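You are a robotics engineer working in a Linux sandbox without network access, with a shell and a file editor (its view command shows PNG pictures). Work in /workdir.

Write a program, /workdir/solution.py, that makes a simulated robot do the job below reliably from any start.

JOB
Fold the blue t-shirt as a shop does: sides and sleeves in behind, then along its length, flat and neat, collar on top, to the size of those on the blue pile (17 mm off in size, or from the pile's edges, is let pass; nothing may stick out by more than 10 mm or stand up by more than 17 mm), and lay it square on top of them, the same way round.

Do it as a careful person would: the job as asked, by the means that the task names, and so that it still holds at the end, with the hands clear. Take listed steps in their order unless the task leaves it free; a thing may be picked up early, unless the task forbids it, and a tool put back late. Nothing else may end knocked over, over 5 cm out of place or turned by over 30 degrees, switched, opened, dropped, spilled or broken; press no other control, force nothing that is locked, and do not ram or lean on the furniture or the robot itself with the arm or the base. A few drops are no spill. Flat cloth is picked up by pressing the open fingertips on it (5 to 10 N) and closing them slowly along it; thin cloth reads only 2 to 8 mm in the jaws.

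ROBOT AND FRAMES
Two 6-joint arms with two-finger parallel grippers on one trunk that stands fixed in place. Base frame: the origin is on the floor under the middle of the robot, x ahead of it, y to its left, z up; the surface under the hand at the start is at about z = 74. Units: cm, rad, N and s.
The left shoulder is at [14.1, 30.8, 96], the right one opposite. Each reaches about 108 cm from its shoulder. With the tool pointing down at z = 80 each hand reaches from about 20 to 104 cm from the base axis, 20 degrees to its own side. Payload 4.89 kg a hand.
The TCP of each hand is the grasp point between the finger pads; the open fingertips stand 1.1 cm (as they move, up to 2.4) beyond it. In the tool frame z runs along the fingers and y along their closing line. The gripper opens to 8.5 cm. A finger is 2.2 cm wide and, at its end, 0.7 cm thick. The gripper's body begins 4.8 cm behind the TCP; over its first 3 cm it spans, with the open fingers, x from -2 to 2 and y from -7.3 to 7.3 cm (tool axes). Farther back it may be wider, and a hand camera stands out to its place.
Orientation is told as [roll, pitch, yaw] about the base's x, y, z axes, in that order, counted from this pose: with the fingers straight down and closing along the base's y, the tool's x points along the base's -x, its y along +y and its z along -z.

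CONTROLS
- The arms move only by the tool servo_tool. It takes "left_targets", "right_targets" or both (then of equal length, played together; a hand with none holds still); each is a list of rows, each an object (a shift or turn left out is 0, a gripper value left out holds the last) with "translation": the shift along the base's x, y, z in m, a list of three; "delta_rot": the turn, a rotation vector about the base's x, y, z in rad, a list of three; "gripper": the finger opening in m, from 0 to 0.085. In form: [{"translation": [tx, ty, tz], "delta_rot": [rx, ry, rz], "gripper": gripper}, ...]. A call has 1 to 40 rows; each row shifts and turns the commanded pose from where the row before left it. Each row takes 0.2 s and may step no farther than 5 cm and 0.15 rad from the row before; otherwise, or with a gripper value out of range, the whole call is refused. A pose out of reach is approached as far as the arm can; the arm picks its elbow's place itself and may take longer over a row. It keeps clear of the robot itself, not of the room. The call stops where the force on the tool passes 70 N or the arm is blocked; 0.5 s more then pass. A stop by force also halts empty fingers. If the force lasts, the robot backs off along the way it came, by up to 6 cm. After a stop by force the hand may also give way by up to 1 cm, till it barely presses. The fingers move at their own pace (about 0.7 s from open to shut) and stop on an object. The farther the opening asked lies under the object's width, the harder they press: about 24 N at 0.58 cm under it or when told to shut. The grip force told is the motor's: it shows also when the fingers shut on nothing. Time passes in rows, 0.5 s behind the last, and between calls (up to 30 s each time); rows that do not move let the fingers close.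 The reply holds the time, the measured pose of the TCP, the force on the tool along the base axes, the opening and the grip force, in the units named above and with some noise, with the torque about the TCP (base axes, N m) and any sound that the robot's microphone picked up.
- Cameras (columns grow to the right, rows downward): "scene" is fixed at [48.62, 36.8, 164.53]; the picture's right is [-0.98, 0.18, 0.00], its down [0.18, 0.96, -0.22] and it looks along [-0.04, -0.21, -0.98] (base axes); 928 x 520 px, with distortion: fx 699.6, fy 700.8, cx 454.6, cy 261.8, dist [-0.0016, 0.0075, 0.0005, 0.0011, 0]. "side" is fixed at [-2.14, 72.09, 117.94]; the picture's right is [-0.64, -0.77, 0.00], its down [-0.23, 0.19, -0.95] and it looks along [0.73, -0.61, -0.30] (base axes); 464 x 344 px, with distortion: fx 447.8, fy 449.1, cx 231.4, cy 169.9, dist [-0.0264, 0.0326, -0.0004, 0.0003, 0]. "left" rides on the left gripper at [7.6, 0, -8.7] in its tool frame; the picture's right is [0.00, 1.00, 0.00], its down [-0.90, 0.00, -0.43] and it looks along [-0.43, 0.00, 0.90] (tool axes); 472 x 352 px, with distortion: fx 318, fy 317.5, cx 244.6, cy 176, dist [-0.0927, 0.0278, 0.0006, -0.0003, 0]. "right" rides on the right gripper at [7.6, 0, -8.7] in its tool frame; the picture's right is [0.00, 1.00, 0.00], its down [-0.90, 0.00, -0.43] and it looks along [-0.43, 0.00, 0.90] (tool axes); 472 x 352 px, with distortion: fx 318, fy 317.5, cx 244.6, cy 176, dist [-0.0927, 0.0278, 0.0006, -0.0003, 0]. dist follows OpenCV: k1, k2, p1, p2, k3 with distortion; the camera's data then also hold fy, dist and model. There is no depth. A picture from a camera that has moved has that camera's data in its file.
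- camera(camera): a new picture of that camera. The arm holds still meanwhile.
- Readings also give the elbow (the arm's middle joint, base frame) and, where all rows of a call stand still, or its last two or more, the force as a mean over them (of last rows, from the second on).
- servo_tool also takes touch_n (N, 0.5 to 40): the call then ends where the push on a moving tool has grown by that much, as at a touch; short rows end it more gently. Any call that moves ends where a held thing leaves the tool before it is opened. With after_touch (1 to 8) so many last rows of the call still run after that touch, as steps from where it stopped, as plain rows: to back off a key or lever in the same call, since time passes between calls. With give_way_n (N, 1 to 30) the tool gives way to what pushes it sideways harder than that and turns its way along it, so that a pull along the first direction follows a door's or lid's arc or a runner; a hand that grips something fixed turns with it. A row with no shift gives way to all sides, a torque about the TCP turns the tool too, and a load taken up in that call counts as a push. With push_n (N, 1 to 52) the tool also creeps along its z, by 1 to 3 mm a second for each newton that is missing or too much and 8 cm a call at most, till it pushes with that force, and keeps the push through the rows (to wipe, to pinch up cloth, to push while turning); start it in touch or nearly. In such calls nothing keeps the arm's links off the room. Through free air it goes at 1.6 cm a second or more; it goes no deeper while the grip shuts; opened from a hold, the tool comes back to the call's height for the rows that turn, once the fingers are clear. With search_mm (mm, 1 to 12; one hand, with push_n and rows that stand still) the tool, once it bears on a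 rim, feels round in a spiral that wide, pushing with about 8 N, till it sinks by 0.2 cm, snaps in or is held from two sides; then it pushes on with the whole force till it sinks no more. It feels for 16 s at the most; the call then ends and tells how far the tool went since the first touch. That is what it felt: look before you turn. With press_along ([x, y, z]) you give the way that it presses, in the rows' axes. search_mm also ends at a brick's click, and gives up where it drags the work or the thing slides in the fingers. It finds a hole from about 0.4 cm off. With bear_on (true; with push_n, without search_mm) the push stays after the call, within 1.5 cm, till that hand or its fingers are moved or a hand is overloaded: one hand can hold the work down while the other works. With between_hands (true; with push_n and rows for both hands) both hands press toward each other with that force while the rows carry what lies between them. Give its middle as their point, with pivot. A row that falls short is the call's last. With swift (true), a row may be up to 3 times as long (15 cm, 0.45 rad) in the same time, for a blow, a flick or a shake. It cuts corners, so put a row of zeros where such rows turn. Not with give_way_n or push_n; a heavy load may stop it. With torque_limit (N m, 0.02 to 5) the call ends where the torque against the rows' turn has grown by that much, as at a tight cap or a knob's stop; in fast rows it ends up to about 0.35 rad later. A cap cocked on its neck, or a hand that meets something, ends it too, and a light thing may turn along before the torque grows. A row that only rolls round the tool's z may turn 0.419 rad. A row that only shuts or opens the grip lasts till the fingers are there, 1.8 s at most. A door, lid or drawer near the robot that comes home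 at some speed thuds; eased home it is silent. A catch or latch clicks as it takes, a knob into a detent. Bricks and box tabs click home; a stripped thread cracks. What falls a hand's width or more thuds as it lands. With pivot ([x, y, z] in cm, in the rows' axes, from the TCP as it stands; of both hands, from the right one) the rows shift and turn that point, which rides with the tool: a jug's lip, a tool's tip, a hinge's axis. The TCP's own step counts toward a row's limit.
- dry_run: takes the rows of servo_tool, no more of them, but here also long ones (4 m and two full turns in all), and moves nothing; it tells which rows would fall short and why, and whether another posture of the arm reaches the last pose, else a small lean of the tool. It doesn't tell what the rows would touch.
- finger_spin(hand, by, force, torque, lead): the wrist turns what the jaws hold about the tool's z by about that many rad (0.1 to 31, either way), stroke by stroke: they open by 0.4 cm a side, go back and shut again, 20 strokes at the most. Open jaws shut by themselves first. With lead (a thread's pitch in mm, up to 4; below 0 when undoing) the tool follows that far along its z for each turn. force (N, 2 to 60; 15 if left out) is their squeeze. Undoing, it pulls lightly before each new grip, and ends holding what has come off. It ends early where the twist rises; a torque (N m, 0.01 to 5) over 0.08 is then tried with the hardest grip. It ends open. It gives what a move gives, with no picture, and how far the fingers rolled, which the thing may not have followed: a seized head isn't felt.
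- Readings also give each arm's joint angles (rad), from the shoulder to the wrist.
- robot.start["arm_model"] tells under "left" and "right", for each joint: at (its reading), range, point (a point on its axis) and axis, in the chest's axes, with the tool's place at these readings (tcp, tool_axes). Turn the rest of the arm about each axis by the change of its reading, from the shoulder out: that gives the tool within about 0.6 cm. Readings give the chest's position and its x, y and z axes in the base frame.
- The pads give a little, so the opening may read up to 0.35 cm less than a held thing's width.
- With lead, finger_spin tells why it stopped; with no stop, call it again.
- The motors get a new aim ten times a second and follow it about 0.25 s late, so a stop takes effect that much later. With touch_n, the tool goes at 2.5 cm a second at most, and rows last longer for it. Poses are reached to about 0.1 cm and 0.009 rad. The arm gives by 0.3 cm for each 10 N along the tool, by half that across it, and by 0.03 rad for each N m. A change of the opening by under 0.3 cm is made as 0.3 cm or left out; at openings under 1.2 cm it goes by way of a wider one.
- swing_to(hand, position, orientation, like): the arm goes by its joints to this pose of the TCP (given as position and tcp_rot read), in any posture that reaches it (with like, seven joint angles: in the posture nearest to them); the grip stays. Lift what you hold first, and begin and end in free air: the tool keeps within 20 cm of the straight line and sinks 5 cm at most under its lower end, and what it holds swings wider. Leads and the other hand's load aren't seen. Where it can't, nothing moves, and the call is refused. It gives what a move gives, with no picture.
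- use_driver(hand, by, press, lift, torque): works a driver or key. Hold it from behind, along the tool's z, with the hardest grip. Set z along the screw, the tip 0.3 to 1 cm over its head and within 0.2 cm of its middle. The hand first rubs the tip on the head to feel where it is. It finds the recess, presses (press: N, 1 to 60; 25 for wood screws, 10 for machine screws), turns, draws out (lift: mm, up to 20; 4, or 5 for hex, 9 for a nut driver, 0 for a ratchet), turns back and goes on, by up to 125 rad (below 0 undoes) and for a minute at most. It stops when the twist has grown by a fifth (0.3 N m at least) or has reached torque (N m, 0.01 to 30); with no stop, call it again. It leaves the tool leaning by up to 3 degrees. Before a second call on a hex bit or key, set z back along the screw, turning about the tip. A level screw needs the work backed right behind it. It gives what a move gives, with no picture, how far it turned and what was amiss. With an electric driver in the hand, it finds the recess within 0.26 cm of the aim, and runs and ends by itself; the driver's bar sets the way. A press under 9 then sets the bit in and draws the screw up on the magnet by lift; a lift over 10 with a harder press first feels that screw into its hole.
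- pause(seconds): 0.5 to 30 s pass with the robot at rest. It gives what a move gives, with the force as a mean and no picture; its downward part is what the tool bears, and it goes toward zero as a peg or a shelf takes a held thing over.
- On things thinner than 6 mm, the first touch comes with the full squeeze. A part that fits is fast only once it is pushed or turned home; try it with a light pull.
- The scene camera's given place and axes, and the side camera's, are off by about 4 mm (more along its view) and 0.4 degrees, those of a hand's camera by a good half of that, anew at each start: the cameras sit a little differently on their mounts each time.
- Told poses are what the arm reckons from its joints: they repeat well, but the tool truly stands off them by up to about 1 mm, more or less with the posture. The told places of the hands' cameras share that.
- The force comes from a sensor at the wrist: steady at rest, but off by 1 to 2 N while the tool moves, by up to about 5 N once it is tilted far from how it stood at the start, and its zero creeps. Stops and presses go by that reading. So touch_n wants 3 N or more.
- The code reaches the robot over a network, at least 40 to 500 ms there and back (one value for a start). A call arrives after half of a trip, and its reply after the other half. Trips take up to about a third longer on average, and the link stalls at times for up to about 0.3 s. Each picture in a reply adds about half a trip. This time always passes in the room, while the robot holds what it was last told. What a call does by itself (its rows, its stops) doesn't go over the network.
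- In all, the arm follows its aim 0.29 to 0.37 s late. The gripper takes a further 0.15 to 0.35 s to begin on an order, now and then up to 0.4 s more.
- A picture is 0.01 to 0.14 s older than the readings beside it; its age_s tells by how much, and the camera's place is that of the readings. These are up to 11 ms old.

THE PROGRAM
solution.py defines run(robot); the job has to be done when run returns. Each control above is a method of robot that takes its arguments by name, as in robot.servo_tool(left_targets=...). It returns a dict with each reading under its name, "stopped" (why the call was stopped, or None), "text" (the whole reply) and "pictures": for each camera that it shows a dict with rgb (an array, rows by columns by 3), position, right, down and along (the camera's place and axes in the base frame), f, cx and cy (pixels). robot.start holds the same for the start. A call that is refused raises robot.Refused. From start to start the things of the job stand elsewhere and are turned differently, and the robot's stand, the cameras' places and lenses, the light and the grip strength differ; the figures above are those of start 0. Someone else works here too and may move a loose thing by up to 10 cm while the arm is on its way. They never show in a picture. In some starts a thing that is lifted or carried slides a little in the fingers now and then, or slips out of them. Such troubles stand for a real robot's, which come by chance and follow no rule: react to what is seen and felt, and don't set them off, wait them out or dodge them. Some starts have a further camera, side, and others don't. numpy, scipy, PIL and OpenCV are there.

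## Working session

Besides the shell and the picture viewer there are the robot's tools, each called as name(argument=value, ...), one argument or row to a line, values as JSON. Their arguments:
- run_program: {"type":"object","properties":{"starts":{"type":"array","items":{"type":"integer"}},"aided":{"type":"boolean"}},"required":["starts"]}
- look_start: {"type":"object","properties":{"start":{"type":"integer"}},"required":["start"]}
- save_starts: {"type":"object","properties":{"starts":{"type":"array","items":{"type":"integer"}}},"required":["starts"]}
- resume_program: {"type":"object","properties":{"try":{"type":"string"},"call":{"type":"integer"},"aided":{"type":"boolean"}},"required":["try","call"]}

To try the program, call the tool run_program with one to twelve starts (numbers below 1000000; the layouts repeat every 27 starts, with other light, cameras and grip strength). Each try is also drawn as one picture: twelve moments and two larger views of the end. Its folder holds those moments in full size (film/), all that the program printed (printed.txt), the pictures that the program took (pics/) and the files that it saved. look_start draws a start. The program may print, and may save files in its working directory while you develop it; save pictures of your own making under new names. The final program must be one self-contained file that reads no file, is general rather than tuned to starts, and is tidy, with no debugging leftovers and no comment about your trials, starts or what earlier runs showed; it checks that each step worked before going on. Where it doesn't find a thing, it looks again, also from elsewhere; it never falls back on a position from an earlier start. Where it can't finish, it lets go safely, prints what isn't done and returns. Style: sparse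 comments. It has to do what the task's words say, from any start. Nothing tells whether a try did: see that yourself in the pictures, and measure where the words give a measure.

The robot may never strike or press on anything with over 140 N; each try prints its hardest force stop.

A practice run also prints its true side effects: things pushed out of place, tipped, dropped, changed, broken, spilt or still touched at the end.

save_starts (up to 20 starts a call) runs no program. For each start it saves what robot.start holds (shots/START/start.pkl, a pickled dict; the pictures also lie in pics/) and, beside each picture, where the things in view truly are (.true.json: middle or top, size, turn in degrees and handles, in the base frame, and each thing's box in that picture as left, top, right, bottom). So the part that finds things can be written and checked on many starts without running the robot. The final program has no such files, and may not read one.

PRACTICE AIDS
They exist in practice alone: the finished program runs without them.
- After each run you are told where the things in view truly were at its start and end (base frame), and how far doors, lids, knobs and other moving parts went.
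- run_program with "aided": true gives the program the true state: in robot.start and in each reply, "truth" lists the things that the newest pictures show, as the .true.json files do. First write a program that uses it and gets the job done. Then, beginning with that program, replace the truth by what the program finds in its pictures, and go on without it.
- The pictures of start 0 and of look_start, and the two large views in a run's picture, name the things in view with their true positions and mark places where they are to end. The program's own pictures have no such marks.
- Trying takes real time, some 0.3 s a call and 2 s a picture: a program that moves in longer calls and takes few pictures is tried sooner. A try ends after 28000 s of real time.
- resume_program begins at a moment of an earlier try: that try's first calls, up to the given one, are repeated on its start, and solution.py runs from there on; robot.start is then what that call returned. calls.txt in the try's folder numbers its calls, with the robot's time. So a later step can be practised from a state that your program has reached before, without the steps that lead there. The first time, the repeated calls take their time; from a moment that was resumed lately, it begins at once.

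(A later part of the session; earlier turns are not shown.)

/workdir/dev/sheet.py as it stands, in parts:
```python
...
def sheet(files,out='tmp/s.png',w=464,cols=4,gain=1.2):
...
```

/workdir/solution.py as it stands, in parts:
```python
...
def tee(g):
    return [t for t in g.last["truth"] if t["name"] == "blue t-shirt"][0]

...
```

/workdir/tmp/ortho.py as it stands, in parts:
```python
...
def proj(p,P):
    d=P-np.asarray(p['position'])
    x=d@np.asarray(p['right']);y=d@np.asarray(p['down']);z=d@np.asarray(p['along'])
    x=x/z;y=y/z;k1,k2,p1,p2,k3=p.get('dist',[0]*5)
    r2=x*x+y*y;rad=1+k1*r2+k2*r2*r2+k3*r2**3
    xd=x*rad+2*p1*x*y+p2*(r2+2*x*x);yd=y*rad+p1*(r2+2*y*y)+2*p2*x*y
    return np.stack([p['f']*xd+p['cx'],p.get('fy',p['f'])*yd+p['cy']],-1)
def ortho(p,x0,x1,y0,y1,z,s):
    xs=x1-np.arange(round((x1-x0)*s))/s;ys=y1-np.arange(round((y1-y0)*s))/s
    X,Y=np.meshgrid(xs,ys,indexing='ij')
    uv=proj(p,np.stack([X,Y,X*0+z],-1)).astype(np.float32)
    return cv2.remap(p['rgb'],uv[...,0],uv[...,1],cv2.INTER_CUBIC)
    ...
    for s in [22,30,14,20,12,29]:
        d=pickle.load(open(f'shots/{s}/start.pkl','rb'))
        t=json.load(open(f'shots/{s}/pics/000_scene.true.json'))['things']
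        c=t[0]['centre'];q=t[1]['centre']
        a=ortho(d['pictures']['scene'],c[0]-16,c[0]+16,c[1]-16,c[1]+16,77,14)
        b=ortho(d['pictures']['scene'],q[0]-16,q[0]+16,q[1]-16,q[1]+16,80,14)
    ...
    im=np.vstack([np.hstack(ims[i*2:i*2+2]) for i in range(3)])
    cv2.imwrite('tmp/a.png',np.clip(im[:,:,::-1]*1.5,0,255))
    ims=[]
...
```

View /workdir/tmp/s.png

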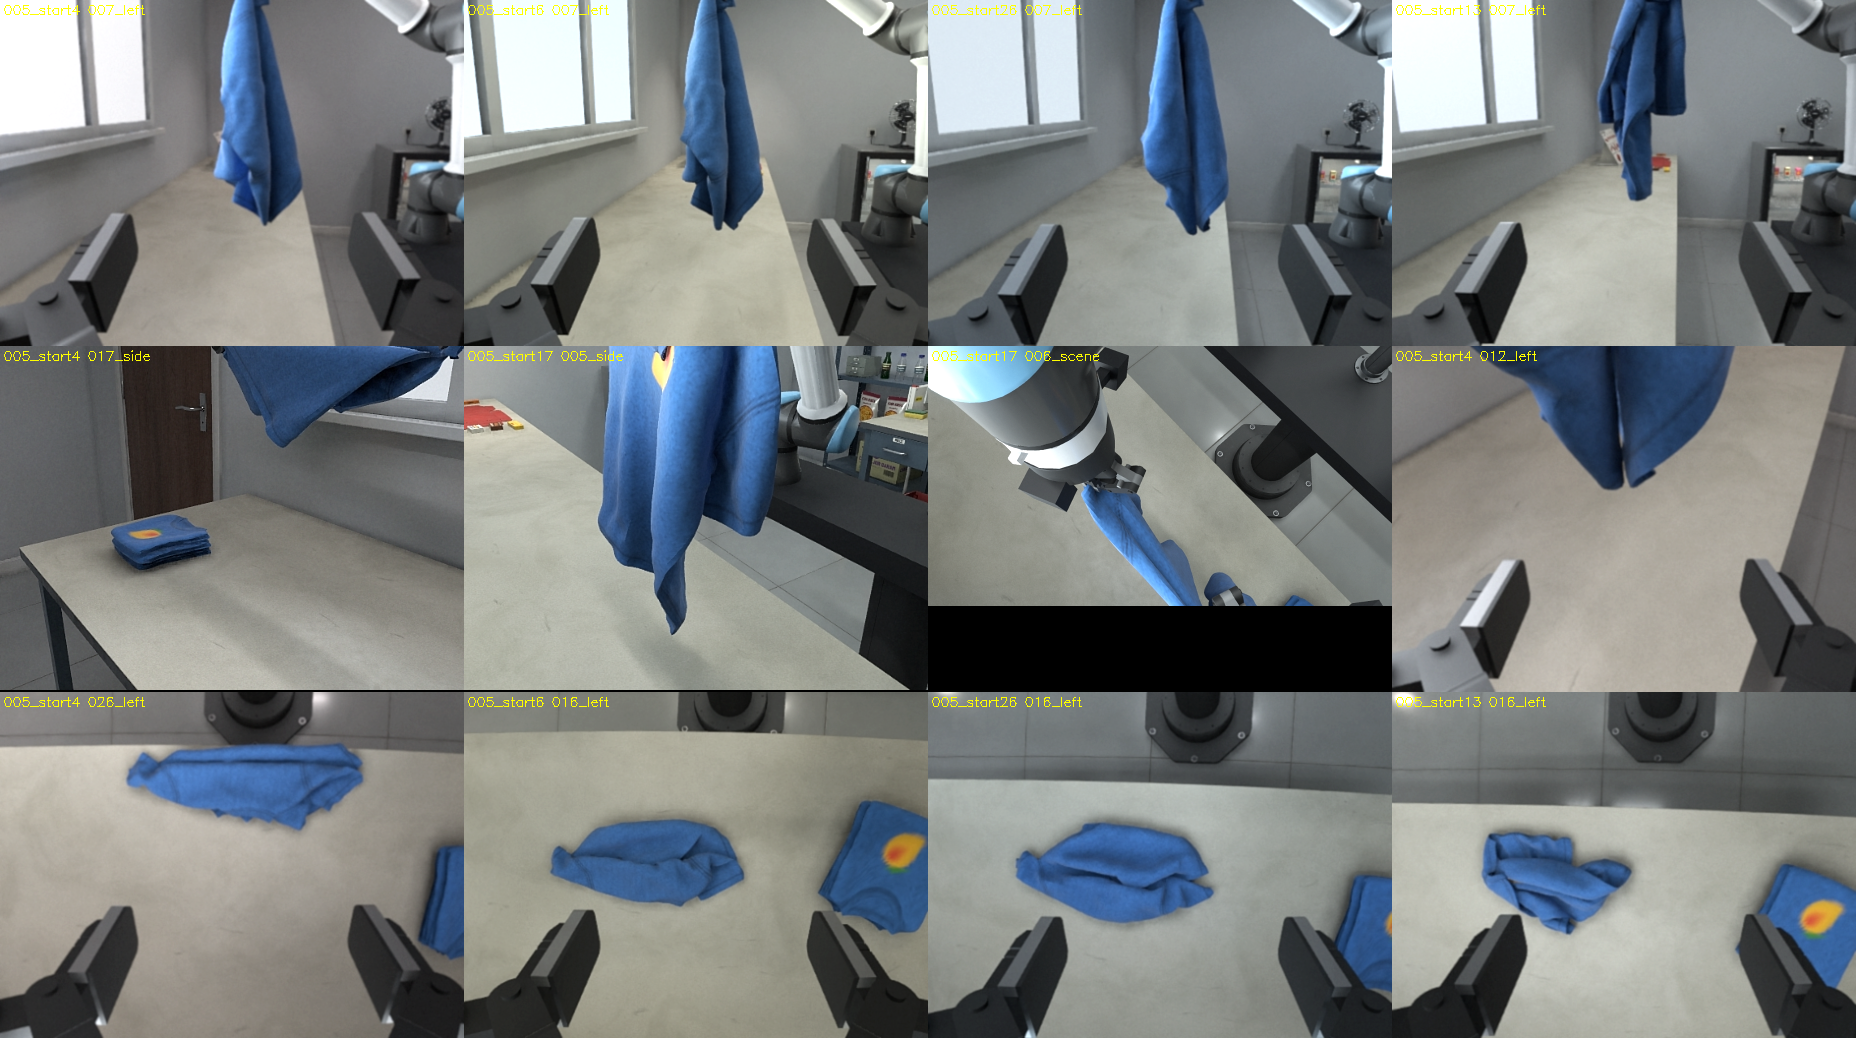

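```bash
cd /workdir; cat runs/005_start17/calls.txt | tr '\n' ';'; sed -n 1,12p runs/005_start17/printed.txt | cut -c1-200; grep -v "^left\|^right\|^chest\|^time\|^servo\|^cam" runs/005_start17/printed.txt | cut -c1-300
cat > tmp/tab.py <<'E'
import sys; sys.path.insert(0,'tmp')
from ortho import *
ims=[]
for s in range(27):
    d=pickle.load(open(f'shots/{s}/start.pkl','rb'))
    out=np.zeros((110*2,220*2,3),np.uint8)
    for c in ['side','left','right','scene']:
        p=d['pictures'][c]
        a=ortho(p,15,125,-105,115,74,2)
        X,Y=np.meshgrid(125-np.arange(220)/2,115-np.arange(440)/2,indexing='ij')
        dd=np.stack([X,Y,X*0+74],-1)-p['position']; z=dd@p['along']
        ok=(a.max(2)>0)&(z/np.linalg.norm(dd,axis=2)>0.72)
        out[ok]=a[ok]
    out=np.ascontiguousarray(out[:,:,::-1])
    for x in (40,100): cv2.line(out,(0,(125-x)*2),(440,(125-x)*2),(0,0,255),1)
    cv2.line(out,(230,0),(230,220),(0,0,255),1)
    cv2.putText(out,str(s),(5,25),0,.8,(0,255,255),2);ims.append(out)
ims.append(out*0)
cv2.imwrite('tmp/a.png',np.vstack([np.hstack(ims[i*4:i*4+4]) for i in range(7)]))
E
python3 tmp/tab.py
```

```text
1 2.4 s servo_tool;2 10.4 s servo_tool;3 13.8 s servo_tool;4 13.9 s camera;5 14.1 s camera;6 14.2 s camera;7 15.9 s servo_tool;8 18.5 s servo_tool;9 19.5 s servo_tool;10 21.5 s servo_tool;11 21.6 s camera;12 21.8 s camera;13 21.9 s dry_run;T0 1798378573.137346
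D
servo 15.8s t=2.4 None [([65.46, 3.6, 77.1], 4.06, [0.3, -0.3, 1.0]), ([67.34, -15.86, 77.1], 4.02, [-0.5, -0.2, 0.1])] []
servo 155.5s t=10.4 None [([65.47, 3.56, 76.85], 0.59, [0.4, -2.2, 6.4]), ([67.35, -15.78, 76.84], 0.82, [-0.1, 0.8, 7.5])] []
time: 10.4
left_position: [65.47, 3.56, 76.85]
left_tcp_rot: [-0.004, -0.005, -0.269]
left_contact_force: [0.4, -2.2, 6.4]
left_mean force: [0.2, -2.06, 6.39]
left_torque: [0.05, 0.02, -0.02]
left_opening: 0.59
left_grasp_force: 6.1
T0 1798378573.137346
D
{'stopped': None, 'text': 'left hand would fall short: row 1 (row 1: joint 3 at its end (1 is at the shoulder); short by 50.2 cm and 0.0 rad; no clear posture reaches the last pose from here)', 'left hand would fall short': 'row 1 (row 1: joint 3 at its end (1 is at the shoulder); short by 50.2 cm a
T1 1798378920.0841718 346.94682598114014
```

View /workdir/tmp/a.png

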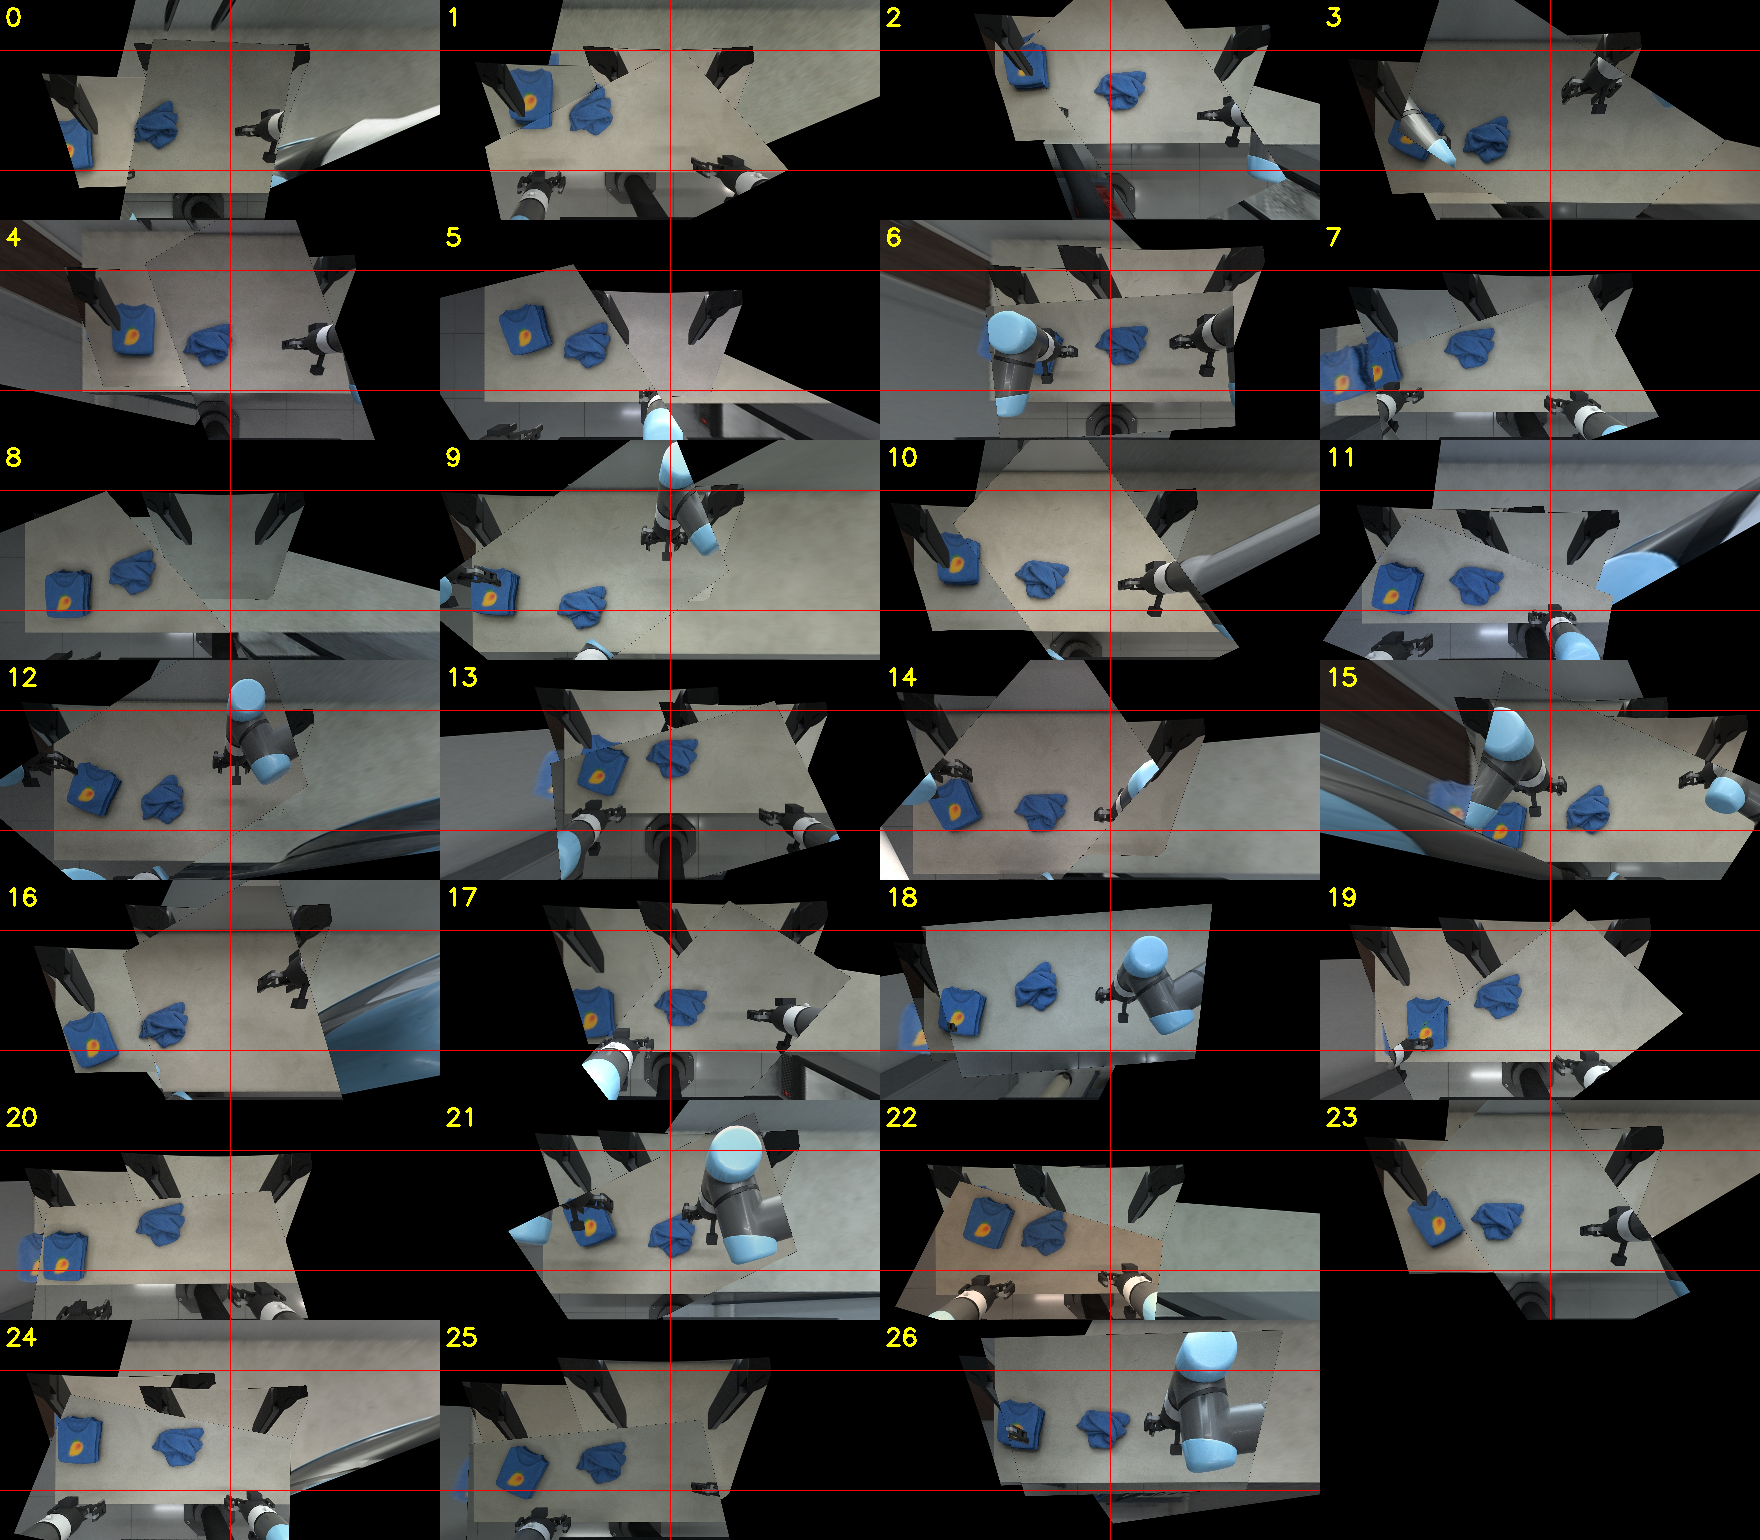

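```bash
cd /workdir
cat > dev/base.py <<'E'
"""Spreads a crumpled t-shirt, folds it as a shop does and lays it on the pile."""
import itertools

import cv2
import numpy as np
from scipy import ndimage as ndi
from scipy import optimize
from scipy.spatial.transform import Rotation as Rot

HANDS = ("left", "right")
SIDE = {"left": 1, "right": -1}
UP = np.array([0.0, 0.0, 1.0])
DOWN = np.diag([-1.0, 1.0, -1.0])
CAMERA_AT = np.array([7.6, 0.0, -8.7])
CAMERA_AXES = np.array([[0, -0.902, -0.431], [1, 0, 0], [0, -0.431, 0.902]])
OPEN = 8.5


class Trouble(Exception):
    pass


def unit(v):
    v = np.asarray(v, float)
    return v / (np.linalg.norm(v) + 1e-12)


def perp(v):
    return np.array([-v[1], v[0]])


def heading(angle):
    return np.array([np.cos(angle), np.sin(angle)])


def at(xy, z):
    return np.array([xy[0], xy[1], z], float)


def spin(axis, angle):
    return Rot.from_rotvec(unit(axis) * angle).as_matrix()


def turn_between(R, S):
    return Rot.from_matrix(S @ R.T).as_rotvec()


def pointing(along, yaw=0.0):
    """The tool turned by yaw about the vertical, then leant the shortest way to point along."""
    along = unit(along)
    return spin(np.cross(-UP, along), np.arccos(np.clip(-along[2], -1, 1))) @ spin(UP, yaw) @ DOWN


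def tip_length(opening):
    return np.sqrt(5.75 ** 2 - (opening / 2 - 0.55) ** 2) - 3.3


class Arm:
    """Closed-form model of one arm with its elbow up, for reach and clearance."""

    def __init__(self, hand, start):
        model = start["arm_model"][hand]
        point = np.array(model["point"]) + start["chest position"]
        across = unit(model["axis"][1])
        flat = lambda v: np.linalg.norm(v - across * (v @ across))
        self.base = point[0]
        self.upper, self.fore = flat(point[3] - point[1]), flat(point[4] - point[3])
        self.offset = (point[5] - point[0]) @ across
        self.link = abs((point[6] - point[5]) @ unit(model["axis"][5]))
        tcp = np.array(model["tcp"]) + start["chest position"]
        self.tool = abs((tcp - point[5]) @ unit(model["axis"][6]))

    def balls(self, p, R):
        """Balls (x, y, z, radius) that fill the arm at this pose, or None if it is out of reach."""
        wrist = p - self.tool * R[:, 2]
        d = (wrist - self.base)[:2]
        if np.linalg.norm(d) < 24:
            return None
        out = at(heading(np.arctan2(d[1], d[0]) - np.arcsin(self.offset / np.linalg.norm(d))), 0)
        across = np.cross(UP, out)
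        link = np.cross(R[:, 2], across)
        if np.linalg.norm(link) < 0.4:
            return None
        link = unit(link)
        if R[:, 0] @ link > 0.98:
            return None
        bend = wrist - self.link * link
        fore = bend - self.offset * across
        run, rise = (fore - self.base) @ out, (fore - self.base)[2]
        span = np.hypot(run, rise)
        if not 20 < span < self.upper + self.fore - 1.0:
            return None
        lift = np.arctan2(rise, run) + np.arccos(
            (self.upper ** 2 + span ** 2 - self.fore ** 2) / (2 * self.upper * span))
        elbow = self.base + self.upper * (out * np.cos(lift) + UP * np.sin(lift))
        inner = self.offset * across
        rods = [(self.base + inner, elbow + inner, 7.0, 8), (elbow, fore, 5.0, 8), (fore, bend, 5.5, 3),
                (bend, wrist + 2 * link, 5.0, 3), (wrist - 2 * R[:, 2], p - 9 * R[:, 2], 4.8, 5),
                (p + R @ [0, -4, -6], p + R @ [0, 4, -6], 2.8, 3), (p + R @ [0, -1.5, 0], p + R @ [0, 1.5, 0], 1.8, 2),
                (p + R @ [5, 0, -11], p + R @ [8.3, 0, -10.3], 2.8, 2)]
        return np.vstack([np.column_stack([np.linspace(a, b, n), np.full(n, r)]) for a, b, r, n in rods])


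def gap(a, b):
    return (np.linalg.norm(a[:, None, :3] - b[None, :, :3], axis=2) - a[:, None, 3] - b[None, :, 3]).min()


class Rig:
    """Moves the two arms along lists of poses."""

    def __init__(self, robot):
        self.robot = robot
        self.last = robot.start
        self.arm = {hand: Arm(hand, robot.start) for hand in HANDS}

    def pose(self, hand):
        R = Rot.from_euler("xyz", self.last[hand + "_tcp_rot"]).as_matrix() @ DOWN
        return np.array(self.last[hand + "_position"], float), R

    def force(self, hand):
        return np.array(self.last[hand + "_contact_force"], float)

    def opening(self, hand):
        return self.last[hand + "_opening"]

    def clearance(self, poses):
        balls = [self.arm[hand].balls(*poses[hand]) for hand in poses]
        if any(b is None for b in balls):
            return -100.0
        return gap(*balls) if len(balls) == 2 else 100.0

    def reaching(self, hand, p, R):
        """R leant outward just as far as the arm needs to reach p."""
        arm = self.arm[hand]
        axis = np.cross(at(p - arm.base, 0), UP)
        for lean in np.arange(0, 1.3, 0.04):
            S = spin(axis, lean) @ R
            if arm.balls(p, S) is not None:
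                return S
        return R

    def steps(self, ways, speed, start=None):
        """Cuts ways (hand: list of poses) into steps of one row each, the hands in time with each other."""
        now = start or {hand: self.pose(hand) for hand in ways}
        out = {hand: [now[hand]] for hand in ways}
        for i in range(max(map(len, ways.values()))):
            legs = {}
            for hand, way in ways.items():
                (p, R), (q, S) = out[hand][-1], way[min(i, len(way) - 1)]
                legs[hand] = p, R, q - p, turn_between(R, R if S is None else S)
            n = int(np.ceil(max(max(np.linalg.norm(d) / speed, np.linalg.norm(w) / 0.14, 0.1)
                                for _, _, d, w in legs.values())))
            for hand, (p, R, d, w) in legs.items():
                out[hand] += [(p + d * k / n, Rot.from_rotvec(w * k / n).as_matrix() @ R) for k in range(1, n + 1)]
        return out

    def move(self, ways, speed=4.8, grip=None, **options):
        """Follows the ways at speed cm a row and tells whether the hands got to their ends."""
        steps = self.steps(ways, speed)
        rows = {hand: [{"translation": ((q - p) / 100).tolist(), "delta_rot": turn_between(R, S).tolist()}
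                       for (p, R), (q, S) in zip(way, way[1:])] for hand, way in steps.items()}
        if grip is not None:
            for hand in rows:
                rows[hand][0]["gripper"] = grip / 100
        for i in range(0, len(next(iter(rows.values()))), 40):
            self.servo({hand: r[i:i + 40] for hand, r in rows.items()}, **options)
            ends = {hand: way[min(i + 40, len(way) - 1)][0] for hand, way in steps.items()}
            if self.last["stopped"] or any(np.linalg.norm(self.pose(h)[0] - p) > 1.5 for h, p in ends.items()):
                return False
        return True

    def servo(self, rows, **options):
        self.last = self.robot.servo_tool(**{hand + "_targets": r for hand, r in rows.items()}, **options)

    def picture(self, camera):
        return self.robot.camera(camera=camera)["pictures"][camera]

E
cat > dev/vision.py <<'E'

CELL = 0.2


def project(pic, points):
    d = np.asarray(points, float) - pic["position"]
    depth = d @ np.asarray(pic["along"])
    x, y = (d @ np.asarray(pic[axis]) / np.maximum(depth, 1e-3) for axis in ("right", "down"))
    k1, k2, p1, p2, k3 = pic.get("dist", np.zeros(5))
    r2 = np.minimum(x * x + y * y, 1.5)
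    radial = 1 + r2 * (k1 + r2 * (k2 + r2 * k3))
    u = pic["f"] * (x * radial + 2 * p1 * x * y + p2 * (r2 + 2 * x * x)) + pic["cx"]
    v = pic.get("fy", pic["f"]) * (y * radial + p1 * (r2 + 2 * y * y) + 2 * p2 * x * y) + pic["cy"]
    return np.where((depth > 1)[..., None], np.stack([u, v], -1), -1e4)


def camera_pose(eye, target, top=(-1, 0, 0)):
    """The tool's pose that sets its camera at eye, looking at target, with top at the top of the picture."""
    along = unit(target - eye)
    right = unit(np.cross(along, top))
    R = Rot.from_matrix(np.column_stack([right, np.cross(along, right), along]) @ CAMERA_AXES.T).as_matrix()
    return eye - R @ CAMERA_AT, R


def unhidden(pic, pose):
    """The pixels of a hand's picture that its own open fingers don't cover."""
    free = np.full(pic["rgb"].shape[:2], 255, np.uint8)
    p, R = pose
    for side in (-1, 1):
        for box in (((-1.4, 1.4), (4.0, 5.9), (-3.0, 1.4)), ((-2.0, 2.0), (4.0, 7.6), (-4.6, -2.0))):
            corners = np.array(list(itertools.product(*box))) * [1, side, 1]
            hull = cv2.convexHull(project(pic, p + corners @ R.T).astype(np.int32))
            cv2.fillConvexPoly(free, hull, 0)
    return free


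class Plan:
    """A picture redrawn as seen from straight above, on a level plane; rows run along x, columns along y."""

    def __init__(self, pic, free, middle, z, half=45.0, cell=CELL):
        self.pic, self.z, self.cell = pic, z, cell
        self.origin = np.asarray(middle[:2], float) - half
        n = int(2 * half / cell)
        self.xy = self.origin + cell * np.stack(np.mgrid[:n, :n], -1)
        uv = project(pic, np.dstack([self.xy, np.full((n, n), z)])).astype(np.float32)
        self.rgb = cv2.remap(pic["rgb"], uv[..., 0], uv[..., 1], cv2.INTER_LINEAR, borderMode=cv2.BORDER_REPLICATE)
        self.seen = cv2.remap(free, uv[..., 0], uv[..., 1], cv2.INTER_LINEAR) > 250
        r, g, b = cv2.GaussianBlur(self.rgb.astype(np.float32), (0, 0), 0.7).transpose(2, 0, 1) + 6
        self.grey = (r + g + b) / 3
        self.blueness = (b - r) / (b + r)
        plain = np.median(self.blueness[self.seen & (self.grey > np.median(self.grey[self.seen]))])
        self.blueness -= plain
        self.print = self.seen & (self.blueness < -0.22) & (self.grey > 50)
        blue = ndi.binary_opening(self.seen & (self.blueness > 0.27), iterations=2)
        self.cloth = ndi.binary_fill_holes(blue | ndi.binary_dilation(self.print, iterations=int(0.9 / cell))
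                                           & ndi.binary_closing(blue, iterations=int(5 / cell)))

    def blobs(self, least=60.0):
        labels, n = ndi.label(self.cloth)
        found = [Blob(self, labels == i + 1) for i in range(n) if (labels == i + 1).sum() * self.cell ** 2 > least]
        return sorted(found, key=lambda blob: -blob.area)

    def sample(self, field, xy):
        index = (np.asarray(xy, float) - self.origin) / self.cell
        return ndi.map_coordinates(field.astype(np.float32), np.moveaxis(index, -1, 0), order=1, mode="nearest")


class Blob:
    """One patch of cloth in a plan."""

    def __init__(self, plan, mask):
        self.plan, self.mask = plan, mask
        self.area = mask.sum() * plan.cell ** 2
        self.middle = plan.xy[mask].mean(0)
        line = max(cv2.findContours(mask.astype(np.uint8), cv2.RETR_EXTERNAL, cv2.CHAIN_APPROX_NONE)[0], key=len)
        self.outline = plan.origin + plan.cell * line[:, 0, ::-1]
        rim = ndi.binary_dilation(mask, iterations=3)
        self.whole = plan.seen[rim].all() and not (rim[[0, -1]].any() or rim[:, [0, -1]].any())
        self.print = plan.print & mask
        self.print_area = self.print.sum() * plan.cell ** 2

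    def ends(self):
        d = np.linalg.norm(self.outline[:, None] - self.outline[None], axis=2)
        return self.outline[list(np.unravel_index(d.argmax(), d.shape))]

    def inward(self, tip, reach=4.0):
        inside = self.plan.xy[self.mask]
        return unit(inside[np.linalg.norm(inside - tip, axis=1) < reach].mean(0) - tip)

E
cat > dev/devtools.py <<'E'

import time, pickle, json
_T0 = time.time()
def log(*a):
    with open("log.txt", "a") as f:
        print("[%4.0f]" % (time.time() - _T0), *[np.round(x, 2).tolist() if isinstance(x, (np.ndarray, float)) else x for x in a], file=f)
_servo = Rig.servo
def _logged(self, rows, **o):
    _servo(self, rows, **o)
    r = self.last
    self.calls = getattr(self, "calls", 0) + 1
    extra = [l for l in r["text"].split("\n") if not l.startswith(("left_", "right_", "chest", "time", "left joints", "right joints"))]
    log("#%d t=%.1f n=%d" % (self.calls, r["time"], len(next(iter(rows.values())))), o or "", *[(h[0], r[h + "_position"], r[h + "_opening"], r[h + "_contact_force"]) for h in rows], *extra)
Rig.servo = _logged
def _picture(self, camera):
    r = self.robot.camera(camera=camera)
    self.calls = getattr(self, "calls", 0) + 1
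    t = [x for x in r.get("truth", []) if x["name"] == "blue t-shirt"]
    if t: self.tee = t[0]
    self.truth = r.get("truth")
    log("#%d pic" % self.calls, camera, *[(x["own_corners"], x["neck"], x["lies_open"], x["top_z"]) for x in t])
    pic = r["pictures"][camera]
    pickle.dump(dict(pic=pic, pose=self.pose(camera) if camera in HANDS else None, truth=r.get("truth"), camera=camera), open("p%03d.pkl" % self.calls, "wb"))
    return pic
Rig.picture = _picture
E
cat > tmp/t1.py <<'E'
import pickle,time,json
exec(open('dev/base.py').read()+open('dev/vision.py').read())
class Rb: pass
ims=[]
for s in [0,1,2,5,8,14,22,26]:
    r=Rb(); r.start=pickle.load(open(f'shots/{s}/start.pkl','rb'))
    g=Rig(r)
    if s<2:
        for h in HANDS:
            a=g.arm[h]; t=time.time(); b=a.balls(*g.pose(h)); print(time.time()-t,vars(a)); print(b[7],r.start[h+'_elbow'])
        print(g.clearance({h:g.pose(h) for h in HANDS}))
    pic=r.start['pictures']['left']; free=unhidden(pic,g.pose('left'))
    im=pic['rgb'].copy(); im[free==0]=im[free==0]//2+[100,0,0]
    t=time.time();P=Plan(pic,free,g.pose('left')[0]+[10,0,0],76);B=P.blobs();print(time.time()-t,[(round(b.area),b.whole,b.print_area) for b in B],np.percentile(P.blueness[P.cloth],[5,50,95]) if B else 0)
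    v=P.rgb.copy(); v[~P.seen]//=3
    for b in B: v[b.mask^ndi.binary_erosion(b.mask)]=[255,0,0]
    ims+=[im[:,:,::-1],v[::-1,::-1,::-1]]
import sys; sys.path.insert(0,'dev'); from sheet import sheet
sheet(ims[0:8:2]+ims[1:8:2]+ims[9::2],w=360)
E
python3 tmp/t1.py
```

```text
0.0008902549743652344 {'base': array([ 6.  , 42.  , 96.01]), 'upper': np.float64(42.498684915254536), 'fore': np.float64(39.2076140144912), 'offset': np.float64(-13.402351406340143), 'link': np.float64(10.006343324407279), 'tool': np.float64(24.207207031687524)}
[  3.63436115  23.72720383 136.58425188   7.        ] [-3.8, 34.01, 136.6]
0.0004096031188964844 {'base': array([  6.  , -42.  ,  96.01]), 'upper': np.float64(42.49950407031654), 'fore': np.float64(39.202935704615555), 'offset': np.float64(13.393319010494542), 'link': np.float64(10.002154227806617), 'tool': np.float64(24.20430030495584)}
[ 14.60658861 -20.94601306 134.32768661   7.        ] [21.28, -31.71, 134.28]
32.05625005729198
0.08486223220825195 [(201, np.False_, np.float64(1.0800000000000003)), (172, np.False_, np.float64(0.0))] [0.35571042 0.45432252 0.48897573]
0.0005388259887695312 {'base': array([ 5.99, 41.99, 96.01]), 'upper': np.float64(42.49721122781991), 'fore': np.float64(39.19366529860337), 'offset': np.float64(-13.401332310485087), 'link': np.float64(9.99403397033017), 'tool': np.float64(24.197015931453613)}
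[ 12.78885093  30.37717874 138.48972079   7.        ] [5.4, 40.71, 138.5]
0.00047707557678222656 {'base': array([  5.99, -42.01,  96.01]), 'upper': np.float64(42.49836687349303), 'fore': np.float64(39.19334999017899), 'offset': np.float64(13.40375433601922), 'link': np.float64(10.001099714476554), 'tool': np.float64(24.208840711220674)}
[ 14.08421918 -22.13071505 135.06213775   7.        ] [20.29, -33.2, 135.07]
35.55039141882549
0.06775736808776855 [(307, np.False_, np.float64(6.760000000000002)), (164, np.False_, np.float64(0.0))] [0.3195758  0.43833148 0.48352459]
0.05940842628479004 [(273, np.False_, np.float64(0.0)), (191, np.False_, np.float64(0.0))] [0.35145082 0.43783304 0.48586904]
0.06050252914428711 [(311, np.False_, np.float64(0.0)), (129, np.False_, np.float64(0.0))] [0.35145056 0.44605488 0.51708239]
0.05840253829956055 [(347, True, np.float64(0.0)), (238, np.False_, np.float64(15.920000000000003))] [0.28774454 0.44234689 0.48038178]
0.05842852592468262 [(430, np.False_, np.float64(34.760000000000005)), (330, np.False_, np.float64(0.0))] [-0.097744    0.46769974  0.49721338]
0.0633847713470459 [(325, np.False_, np.float64(2.1200000000000006)), (254, np.False_, np.float64(0.0))] [0.3624905  0.45393291 0.4932312 ]
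0.053981781005859375 [(304, np.False_, np.float64(16.520000000000003)), (240, np.False_, np.float64(0.0))] [0.27462207 0.44264863 0.48293126]
```

View /workdir/tmp/s.png

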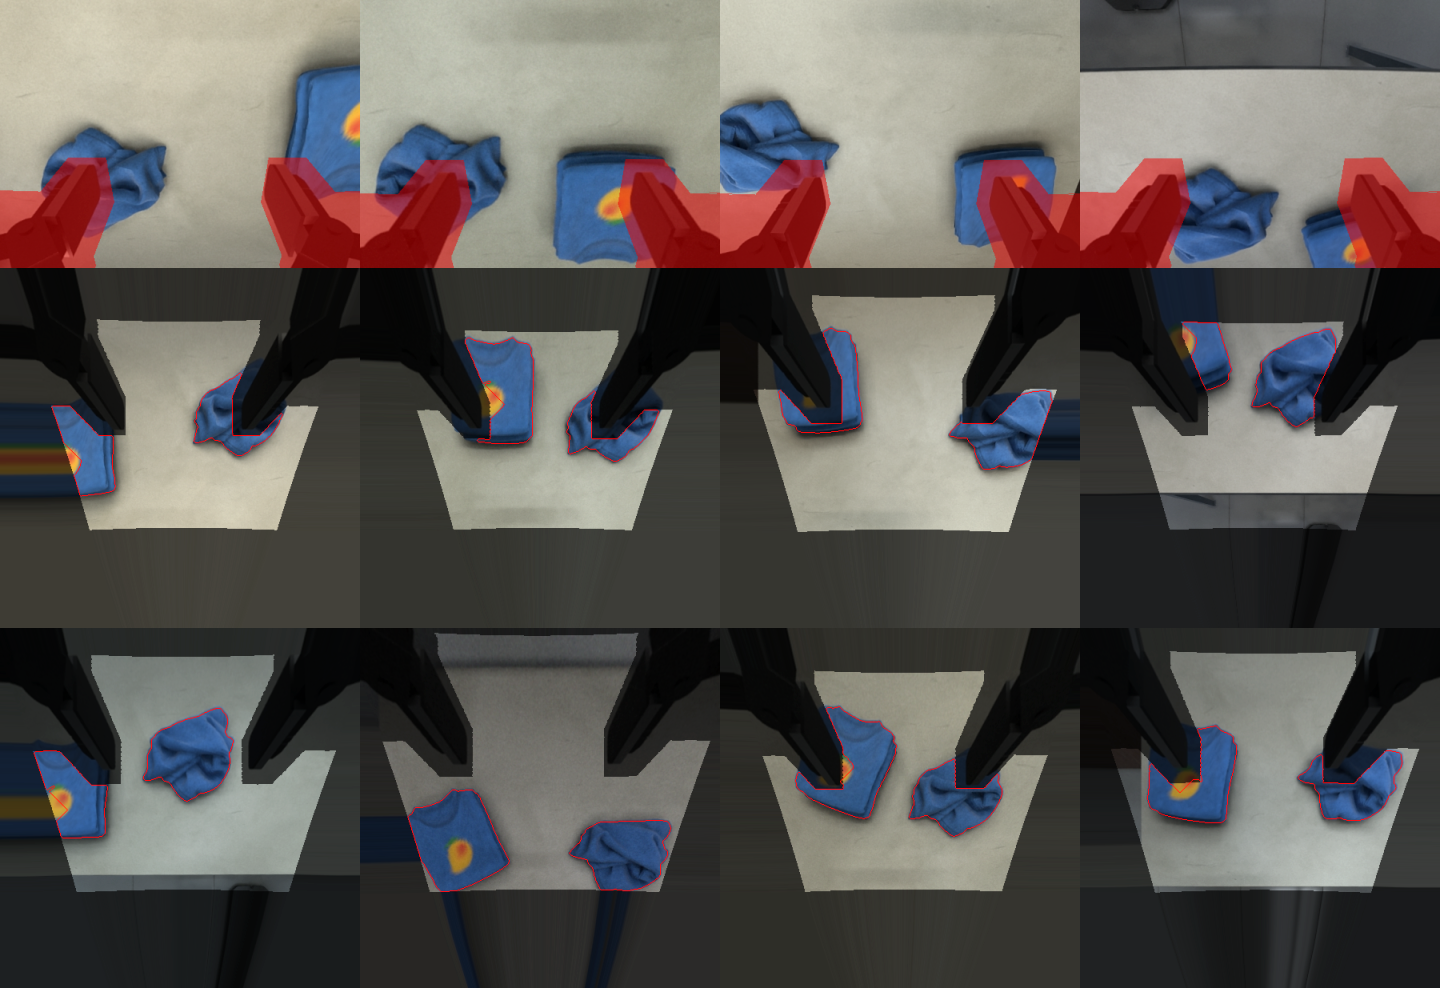

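```bash
cd /workdir; python3 - <<'E'
s=open('dev/vision.py').read()
s=s.replace("for box in (((-1.4, 1.4), (4.0, 5.9), (-3.0, 1.4)), ((-2.0, 2.0), (4.0, 7.6), (-4.6, -2.0))):","for box in (((-1.25, 1.25), (4.1, 5.3), (-3.0, 1.25)), ((-1.2, 1.2), (4.1, 6.2), (-4.6, -1.0)),\n                    ((-1.7, 1.7), (4.1, 7.6), (-5.0, -2.9))):")
s+='''
def near_edge(pic, free, table):
    """(certainty, x) of the table's edge on the robot's side: a step from dark floor to light top."""
    plan = Plan(pic, free, (50, pic["position"][1]), table, half=40, cell=0.4)
    grey = np.log(plan.grey)
    usable = (plan.seen & ~ndi.binary_dilation(plan.cloth, iterations=8))
    usable = usable[4:] & usable[:-4]
    step = np.where(usable, np.clip(grey[4:] - grey[:-4], -0.3, 0.3), 0).sum(1) / np.maximum(usable.sum(1), 60)
    step = ndi.uniform_filter1d(step, 3)
    row = step[:int(58 / 0.4)].argmax()
    return step[row], plan.origin[0] + (row + 2) * plan.cell

'''
open('dev/vision.py','w').write(s)
E
cat > tmp/t1.py <<'E'
import pickle,time,json
exec(open('dev/base.py').read()+open('dev/vision.py').read())
class Rb: pass
for s in range(31):
    r=Rb(); r.start=pickle.load(open(f'shots/{s}/start.pkl','rb'))
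    g=Rig(r); o=[]
    for c in ['left','right','scene']:
        pic=r.start['pictures'][c]; free=unhidden(pic,g.pose(c)) if c!='scene' else np.full(pic['rgb'].shape[:2],255,np.uint8)
        o.append(np.round(near_edge(pic,free,74),2).tolist())
    print(s,max(o),end='; ')
E
python3 tmp/t1.py
cat > dev/skills.py <<'E'

class Folder:
    def __init__(self, robot):
        self.rig = Rig(robot)
        self.table = 74.0
        self.edge = None
        self.spot = None

    def parking(self, hand, clear_of):
        y = max(SIDE[hand] * clear_of[1] + 48, 42) * SIDE[hand]
        p = np.array([40.0, np.clip(y, -100, 100), self.table + 38])
        return p, DOWN

    def look(self, target, height=62.0, z=0.4, hand=None):
        """Looks down on a place with one hand's camera while the other hand keeps out of the way."""
        rig = self.rig
        hand = hand or ("left" if target[1] > -12 else "right")
        other = HANDS[hand == "left"]
        home = unit(rig.arm[hand].base[:2] - target)
        for back in np.arange(0, 70, 2.0):
            view = camera_pose(at(target + back * home, self.table + height), at(target + [0.1 * height, 0], self.table))
            if rig.arm[hand].balls(*view) is not None and rig.arm[hand].balls(view[0] + UP, view[1]) is not None:
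                break
        self.travel({hand: view, other: self.parking(other, target)}, grip=OPEN)
        pic = rig.picture(hand)
        self.free = unhidden(pic, rig.pose(hand))
        return Plan(pic, self.free, target, self.table + z)

    def travel(self, goals, grip=None):
        """Takes empty hands to these poses, over everything on the table."""
        rig = self.rig
        safe = self.table + 13
        ways = {}
        for hand, (q, S) in goals.items():
            p, R = rig.pose(hand)
            a, b = at(p, max(p[2], safe)), at(q, max(q[2], safe))
            ways[hand] = [(a, rig.reaching(hand, a, R)), (b, rig.reaching(hand, b, S)), (q, S)]
        for k in (0, 2):
            if all(np.linalg.norm(w[k][0] - (rig.pose(h)[0] if k == 0 else w[1][0])) < 0.5 for h, w in ways.items()):
                for h, w in ways.items():
                    w[k] = None
        ways = {h: [x for x in w if x is not None] for h, w in ways.items()}
        ok = rig.move(ways, grip=grip)
        if not ok:
            log("travel short")
            rig.move({h: [g] for h, g in goals.items()})
        return ok

    def pinch_poses(self, hand, xy, across, opening, slack=1.6):
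        """(cost, pose) for each way of setting the fingertips on xy, closing about along across."""
        yaw0 = np.arctan2(across[1], across[0]) - np.pi / 2
        out = []
        for twist, lean, half in itertools.product((0, .3, -.3, .6, -.6, .9, -.9, 1.25, -1.25, 1.57), np.arange(-4, 5) * 0.165, (0, np.pi)):
            if abs(twist) > slack:
                continue
            yaw = (yaw0 + twist + half + np.pi) % (2 * np.pi) - np.pi
            if abs(yaw) > 2.0:
                continue
            R = spin(UP, yaw) @ DOWN @ spin([0, 1, 0], lean)
            p = at(xy, self.table) - R @ [-1.1 * np.sign(lean) * 0, 0, tip_length(opening)] + UP * 1.1 * abs(np.sin(lean))
            if self.rig.arm[hand].balls(p, R) is not None and self.rig.arm[hand].balls(p + 6 * UP, R) is not None:
                out.append((abs(twist) + 1.5 * abs(lean) + 0.1 * abs(yaw), (p, R)))
        return sorted(out, key=lambda c: c[0])

    def pair_poses(self, spots, opening):
        """The best way to share two (place, closing line) spots between the hands: cost, poses, spot of each hand."""
        best = (np.inf, None, None)
        for order in ((0, 1), (1, 0)):
            options = [self.pinch_poses(hand, *spots[i], opening)[:14] for hand, i in zip(HANDS, order)]
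            crossed = 0.03 * (spots[order[1]][0][1] - spots[order[0]][0][1])
            for (a, left), (b, right) in sorted(itertools.product(*options), key=lambda c: c[0][0] + c[1][0]):
                if a + b + crossed > best[0]:
                    break
                poses = {"left": left, "right": right}
                if self.rig.clearance(poses) > 1.5:
                    best = (a + b + crossed, poses, dict(zip(HANDS, order)))
                    break
        return best

    def pinch(self, poses, opening, push=7.0, mode=0):
        rig = self.rig
        self.travel({h: (p + 6 * UP, R) for h, (p, R) in poses.items()}, grip=opening)
        tiny = {"translation": [0, 0, 1e-5]}
        shut = [dict(tiny, gripper=w / 100) for w in np.linspace(opening, 0, 6)[1:]] + [tiny] * 2
        if mode == 0:
            rig.move({h: [(p + 0.5 * UP, R)] for h, (p, R) in poses.items()}, speed=2.5)
            rig.servo({h: [tiny] * 3 + shut for h in poses}, push_n=push, press_along=[0, 0, -1])
        else:
            rig.move({h: [(p + 1.0 * UP, R), (p + 0.2 * UP, R)] for h, (p, R) in poses.items()}, speed=2.5)
            rig.servo({h: shut for h in poses})

    def carrying(self, hand, p, R, lean=(0, 0)):
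        """R set upright, closing along x or y, whichever is nearer, leant as asked and as reach demands."""
        return p, self.rig.reaching(hand, p, pointing([lean[0], lean[1], -1], R))

    def hang_and_lay(self, yaws, way, length, width=None, inward=0.0):
        rig = self.rig
        x0, y0 = self.spot
        held = {h: rig.pose(h)[0] for h in HANDS}
        apart = np.linalg.norm(held["left"] - held["right"])
        end = x0 + way * 19
        begin = end - way * (length + 9)
        top = self.table + length + 5

        def both(x, z, span, lean=0.0):
            return {h: self.carrying(h, np.array([x, y0 + SIDE[h] * span / 2, z]), yaws[h], (lean, -SIDE[h] * inward)) for h in HANDS}

        def follow(*keys, **kw):
            return rig.move({h: [k[h] for k in keys] for h in HANDS}, **kw)

        up = {h: (held[h] + 14 * UP, rig.reaching(h, held[h] + 14 * UP, rig.pose(h)[1])) for h in HANDS}
        if width is None:
            mid = np.clip(begin, 50, 70)
            follow(up, both(mid, top, apart))
            wide = both(mid, top, 48)
            follow({h: (wide[h][0], None) for h in HANDS}, speed=0.35, touch_n=3.5)
            width = np.linalg.norm(rig.pose("left")[0] - rig.pose("right")[0]) - 0.8
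            log("width", width)
            first = []
        else:
            first = [up, both(np.clip(begin, 50, 70), top, width)]
        keys = first + [both(begin, top, width), both(begin + way * 4, top - 5, width),
               both(begin + way * (length * 0.55 + 4), top - 5 - length / 2, width, -way * 0.2),
               both(end - way * 4, self.table + 5, width, -way * 0.5), both(end, self.table + 3, width, -way * 0.5)]
        follow(*keys, speed=4.4)
        rig.servo({h: [{"gripper": 0.035, "translation": [0, 0, 1e-5]}] + [{"translation": [0, 0, 1e-5]}] * 2 for h in HANDS})
        follow(both(end + way * 3, self.table + 9, width, -way * 0.5))

    def shirt(self, guess, **kw):
        for _ in range(3):
            plan = self.look(guess, **kw)
            blob = min(plan.blobs(), key=lambda b: np.linalg.norm(b.middle - guess))
            if blob.whole:
                break
            guess = blob.middle
        return blob

E
cat > dev/e3.py <<'E'

def yaw_of(R):
    y = R[:, 1]
    return np.arctan2(-y[0], y[1])

def final_yaws(f, snap=None):
    rig = f.rig
    d = (rig.pose("left")[0] - rig.pose("right")[0])[:2]
    turn = np.pi / 2 - np.arctan2(d[1], d[0])
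    return {h: float(np.clip((yaw_of(rig.pose(h)[1]) + turn + np.pi) % (2 * np.pi) - np.pi, -2.2, 2.2)) for h in HANDS}

def run(robot):
    f = Folder(robot); rig = f.rig
    T = robot.start["truth"]
    c = np.array([t for t in T if t["name"] == "blue t-shirt"][0]["centre"][:2])
    key = {(62.8,36.5):0,(69.2,39.2):1,(81.1,-6.3):2,(54.9,31.4):3,(63.6,10.2):4,(62.9,-6.8):6,(41.5,42.3):9,(77.5,-1.6):13,(49.5,-19.5):15,(62.7,-6.5):17,(67.2,25.0):19,(58.4,-2.3):21}[tuple(c)]
    f.edge = {0:29,1:39,2:54,3:24,4:39,6:34,9:19,13:49,15:24,17:34,19:34,21:34}[key]
    py = {0:78,1:68,2:40,3:66,4:47,6:35,9:84,13:33,15:22,17:36,19:60,21:38}[key]
    f.spot = np.array([max(f.edge + 24, 58), min(0, py - 46)])
    mode = key % 2
    blob = f.shirt(c, height=50, z=0.8)
    log("edge", near_edge(blob.plan.pic, f.free, 74), blob.area, blob.ends())
    spots = [(e + 0.7 * blob.inward(e), blob.inward(e)) for e in blob.ends()]
    cost, poses, who = f.pair_poses(spots, 4.0)
    log(cost, who)
    f.pinch(poses, 4.0, mode=mode)
    way = 1 if key in (2, 13, 4, 17, 0, 3) else -1
    f.hang_and_lay(final_yaws(f), way, 38)
    blob = f.shirt(f.spot)
    log(blob.area, blob.print_area)
    up = blob.print_area > 5
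    oc = np.array(rig.tee["own_corners"])[:, :2]; nk = np.array(rig.tee["neck"])[:2]
    hem = key in (0, 1, 2, 3, 4, 6, 9, 13)
    if hem:
        v = unit(nk - oc[:2].mean(0)); u = unit(oc[1] - oc[0])
        spots = [(oc[0] + 1.2 * u + 0.7 * v, v), (oc[1] - 1.2 * u + 0.7 * v, v)]
    else:
        v = unit(oc[:2].mean(0) - nk); u = unit(oc[3] - oc[2])
        spots = [(oc[2] + 1.2 * u + 0.7 * v, v), (oc[3] - 1.2 * u + 0.7 * v, v)]
    cost, poses, who = f.pair_poses(spots, 4.0)
    log(cost, who)
    f.pinch(poses, 4.0, mode=mode)
    d = (poses["left"][0] - poses["right"][0])[:2]
    body_far = np.dot(-perp(d), blob.middle - poses["right"][0][:2]) > 0
    way = (-1 if body_far else 1) * (-1 if up else 1)
    log("way", way, up, body_far)
    f.hang_and_lay(final_yaws(f), way, 39 if hem else 34)
    blob = f.shirt(f.spot)
    print(key, hem, way, blob.area, blob.print_area, rig.calls, round(time.time() - _T0))
E
cat > dev/mk.sh <<'E'
#!/bin/bash
cd /workdir/dev; cat base.py vision.py skills.py devtools.py "$@" > ../solution.py; python3 -m py_compile ../solution.py && echo built
E
chmod +x dev/mk.sh; dev/mk.sh e3.py
```

```text
0 [0.3, 28.8]; 1 [0.23, 39.2]; 2 [0.3, 16.0]; 3 [0.3, 24.0]; 4 [0.3, 38.8]; 5 [0.3, 34.4]; 6 [0.28, 34.4]; 7 [0.18, 16.4]; 8 [0.3, 29.2]; 9 [0.05, 19.2]; 10 [0.3, 29.2]; 11 [0.3, 34.0]; 12 [0.3, 25.2]; 13 [0.27, 16.0]; 14 [0.2, 18.8]; 15 [0.28, 24.4]; 16 [0.29, 19.6]; 17 [0.24, 16.8]; 18 [0.3, 39.6]; 19 [0.24, 34.4]; 20 [0.3, 34.0]; 21 [0.3, 15.6]; 22 [0.2, 15.2]; 23 [0.3, 38.4]; 24 [0.2, 15.2]; 25 [0.11, 16.0]; 26 [0.3, 44.4]; 27 [0.3, 29.2]; 28 [0.3, 38.8]; 29 [0.3, 54.0]; 30 [0.2, 23.2]; built
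```

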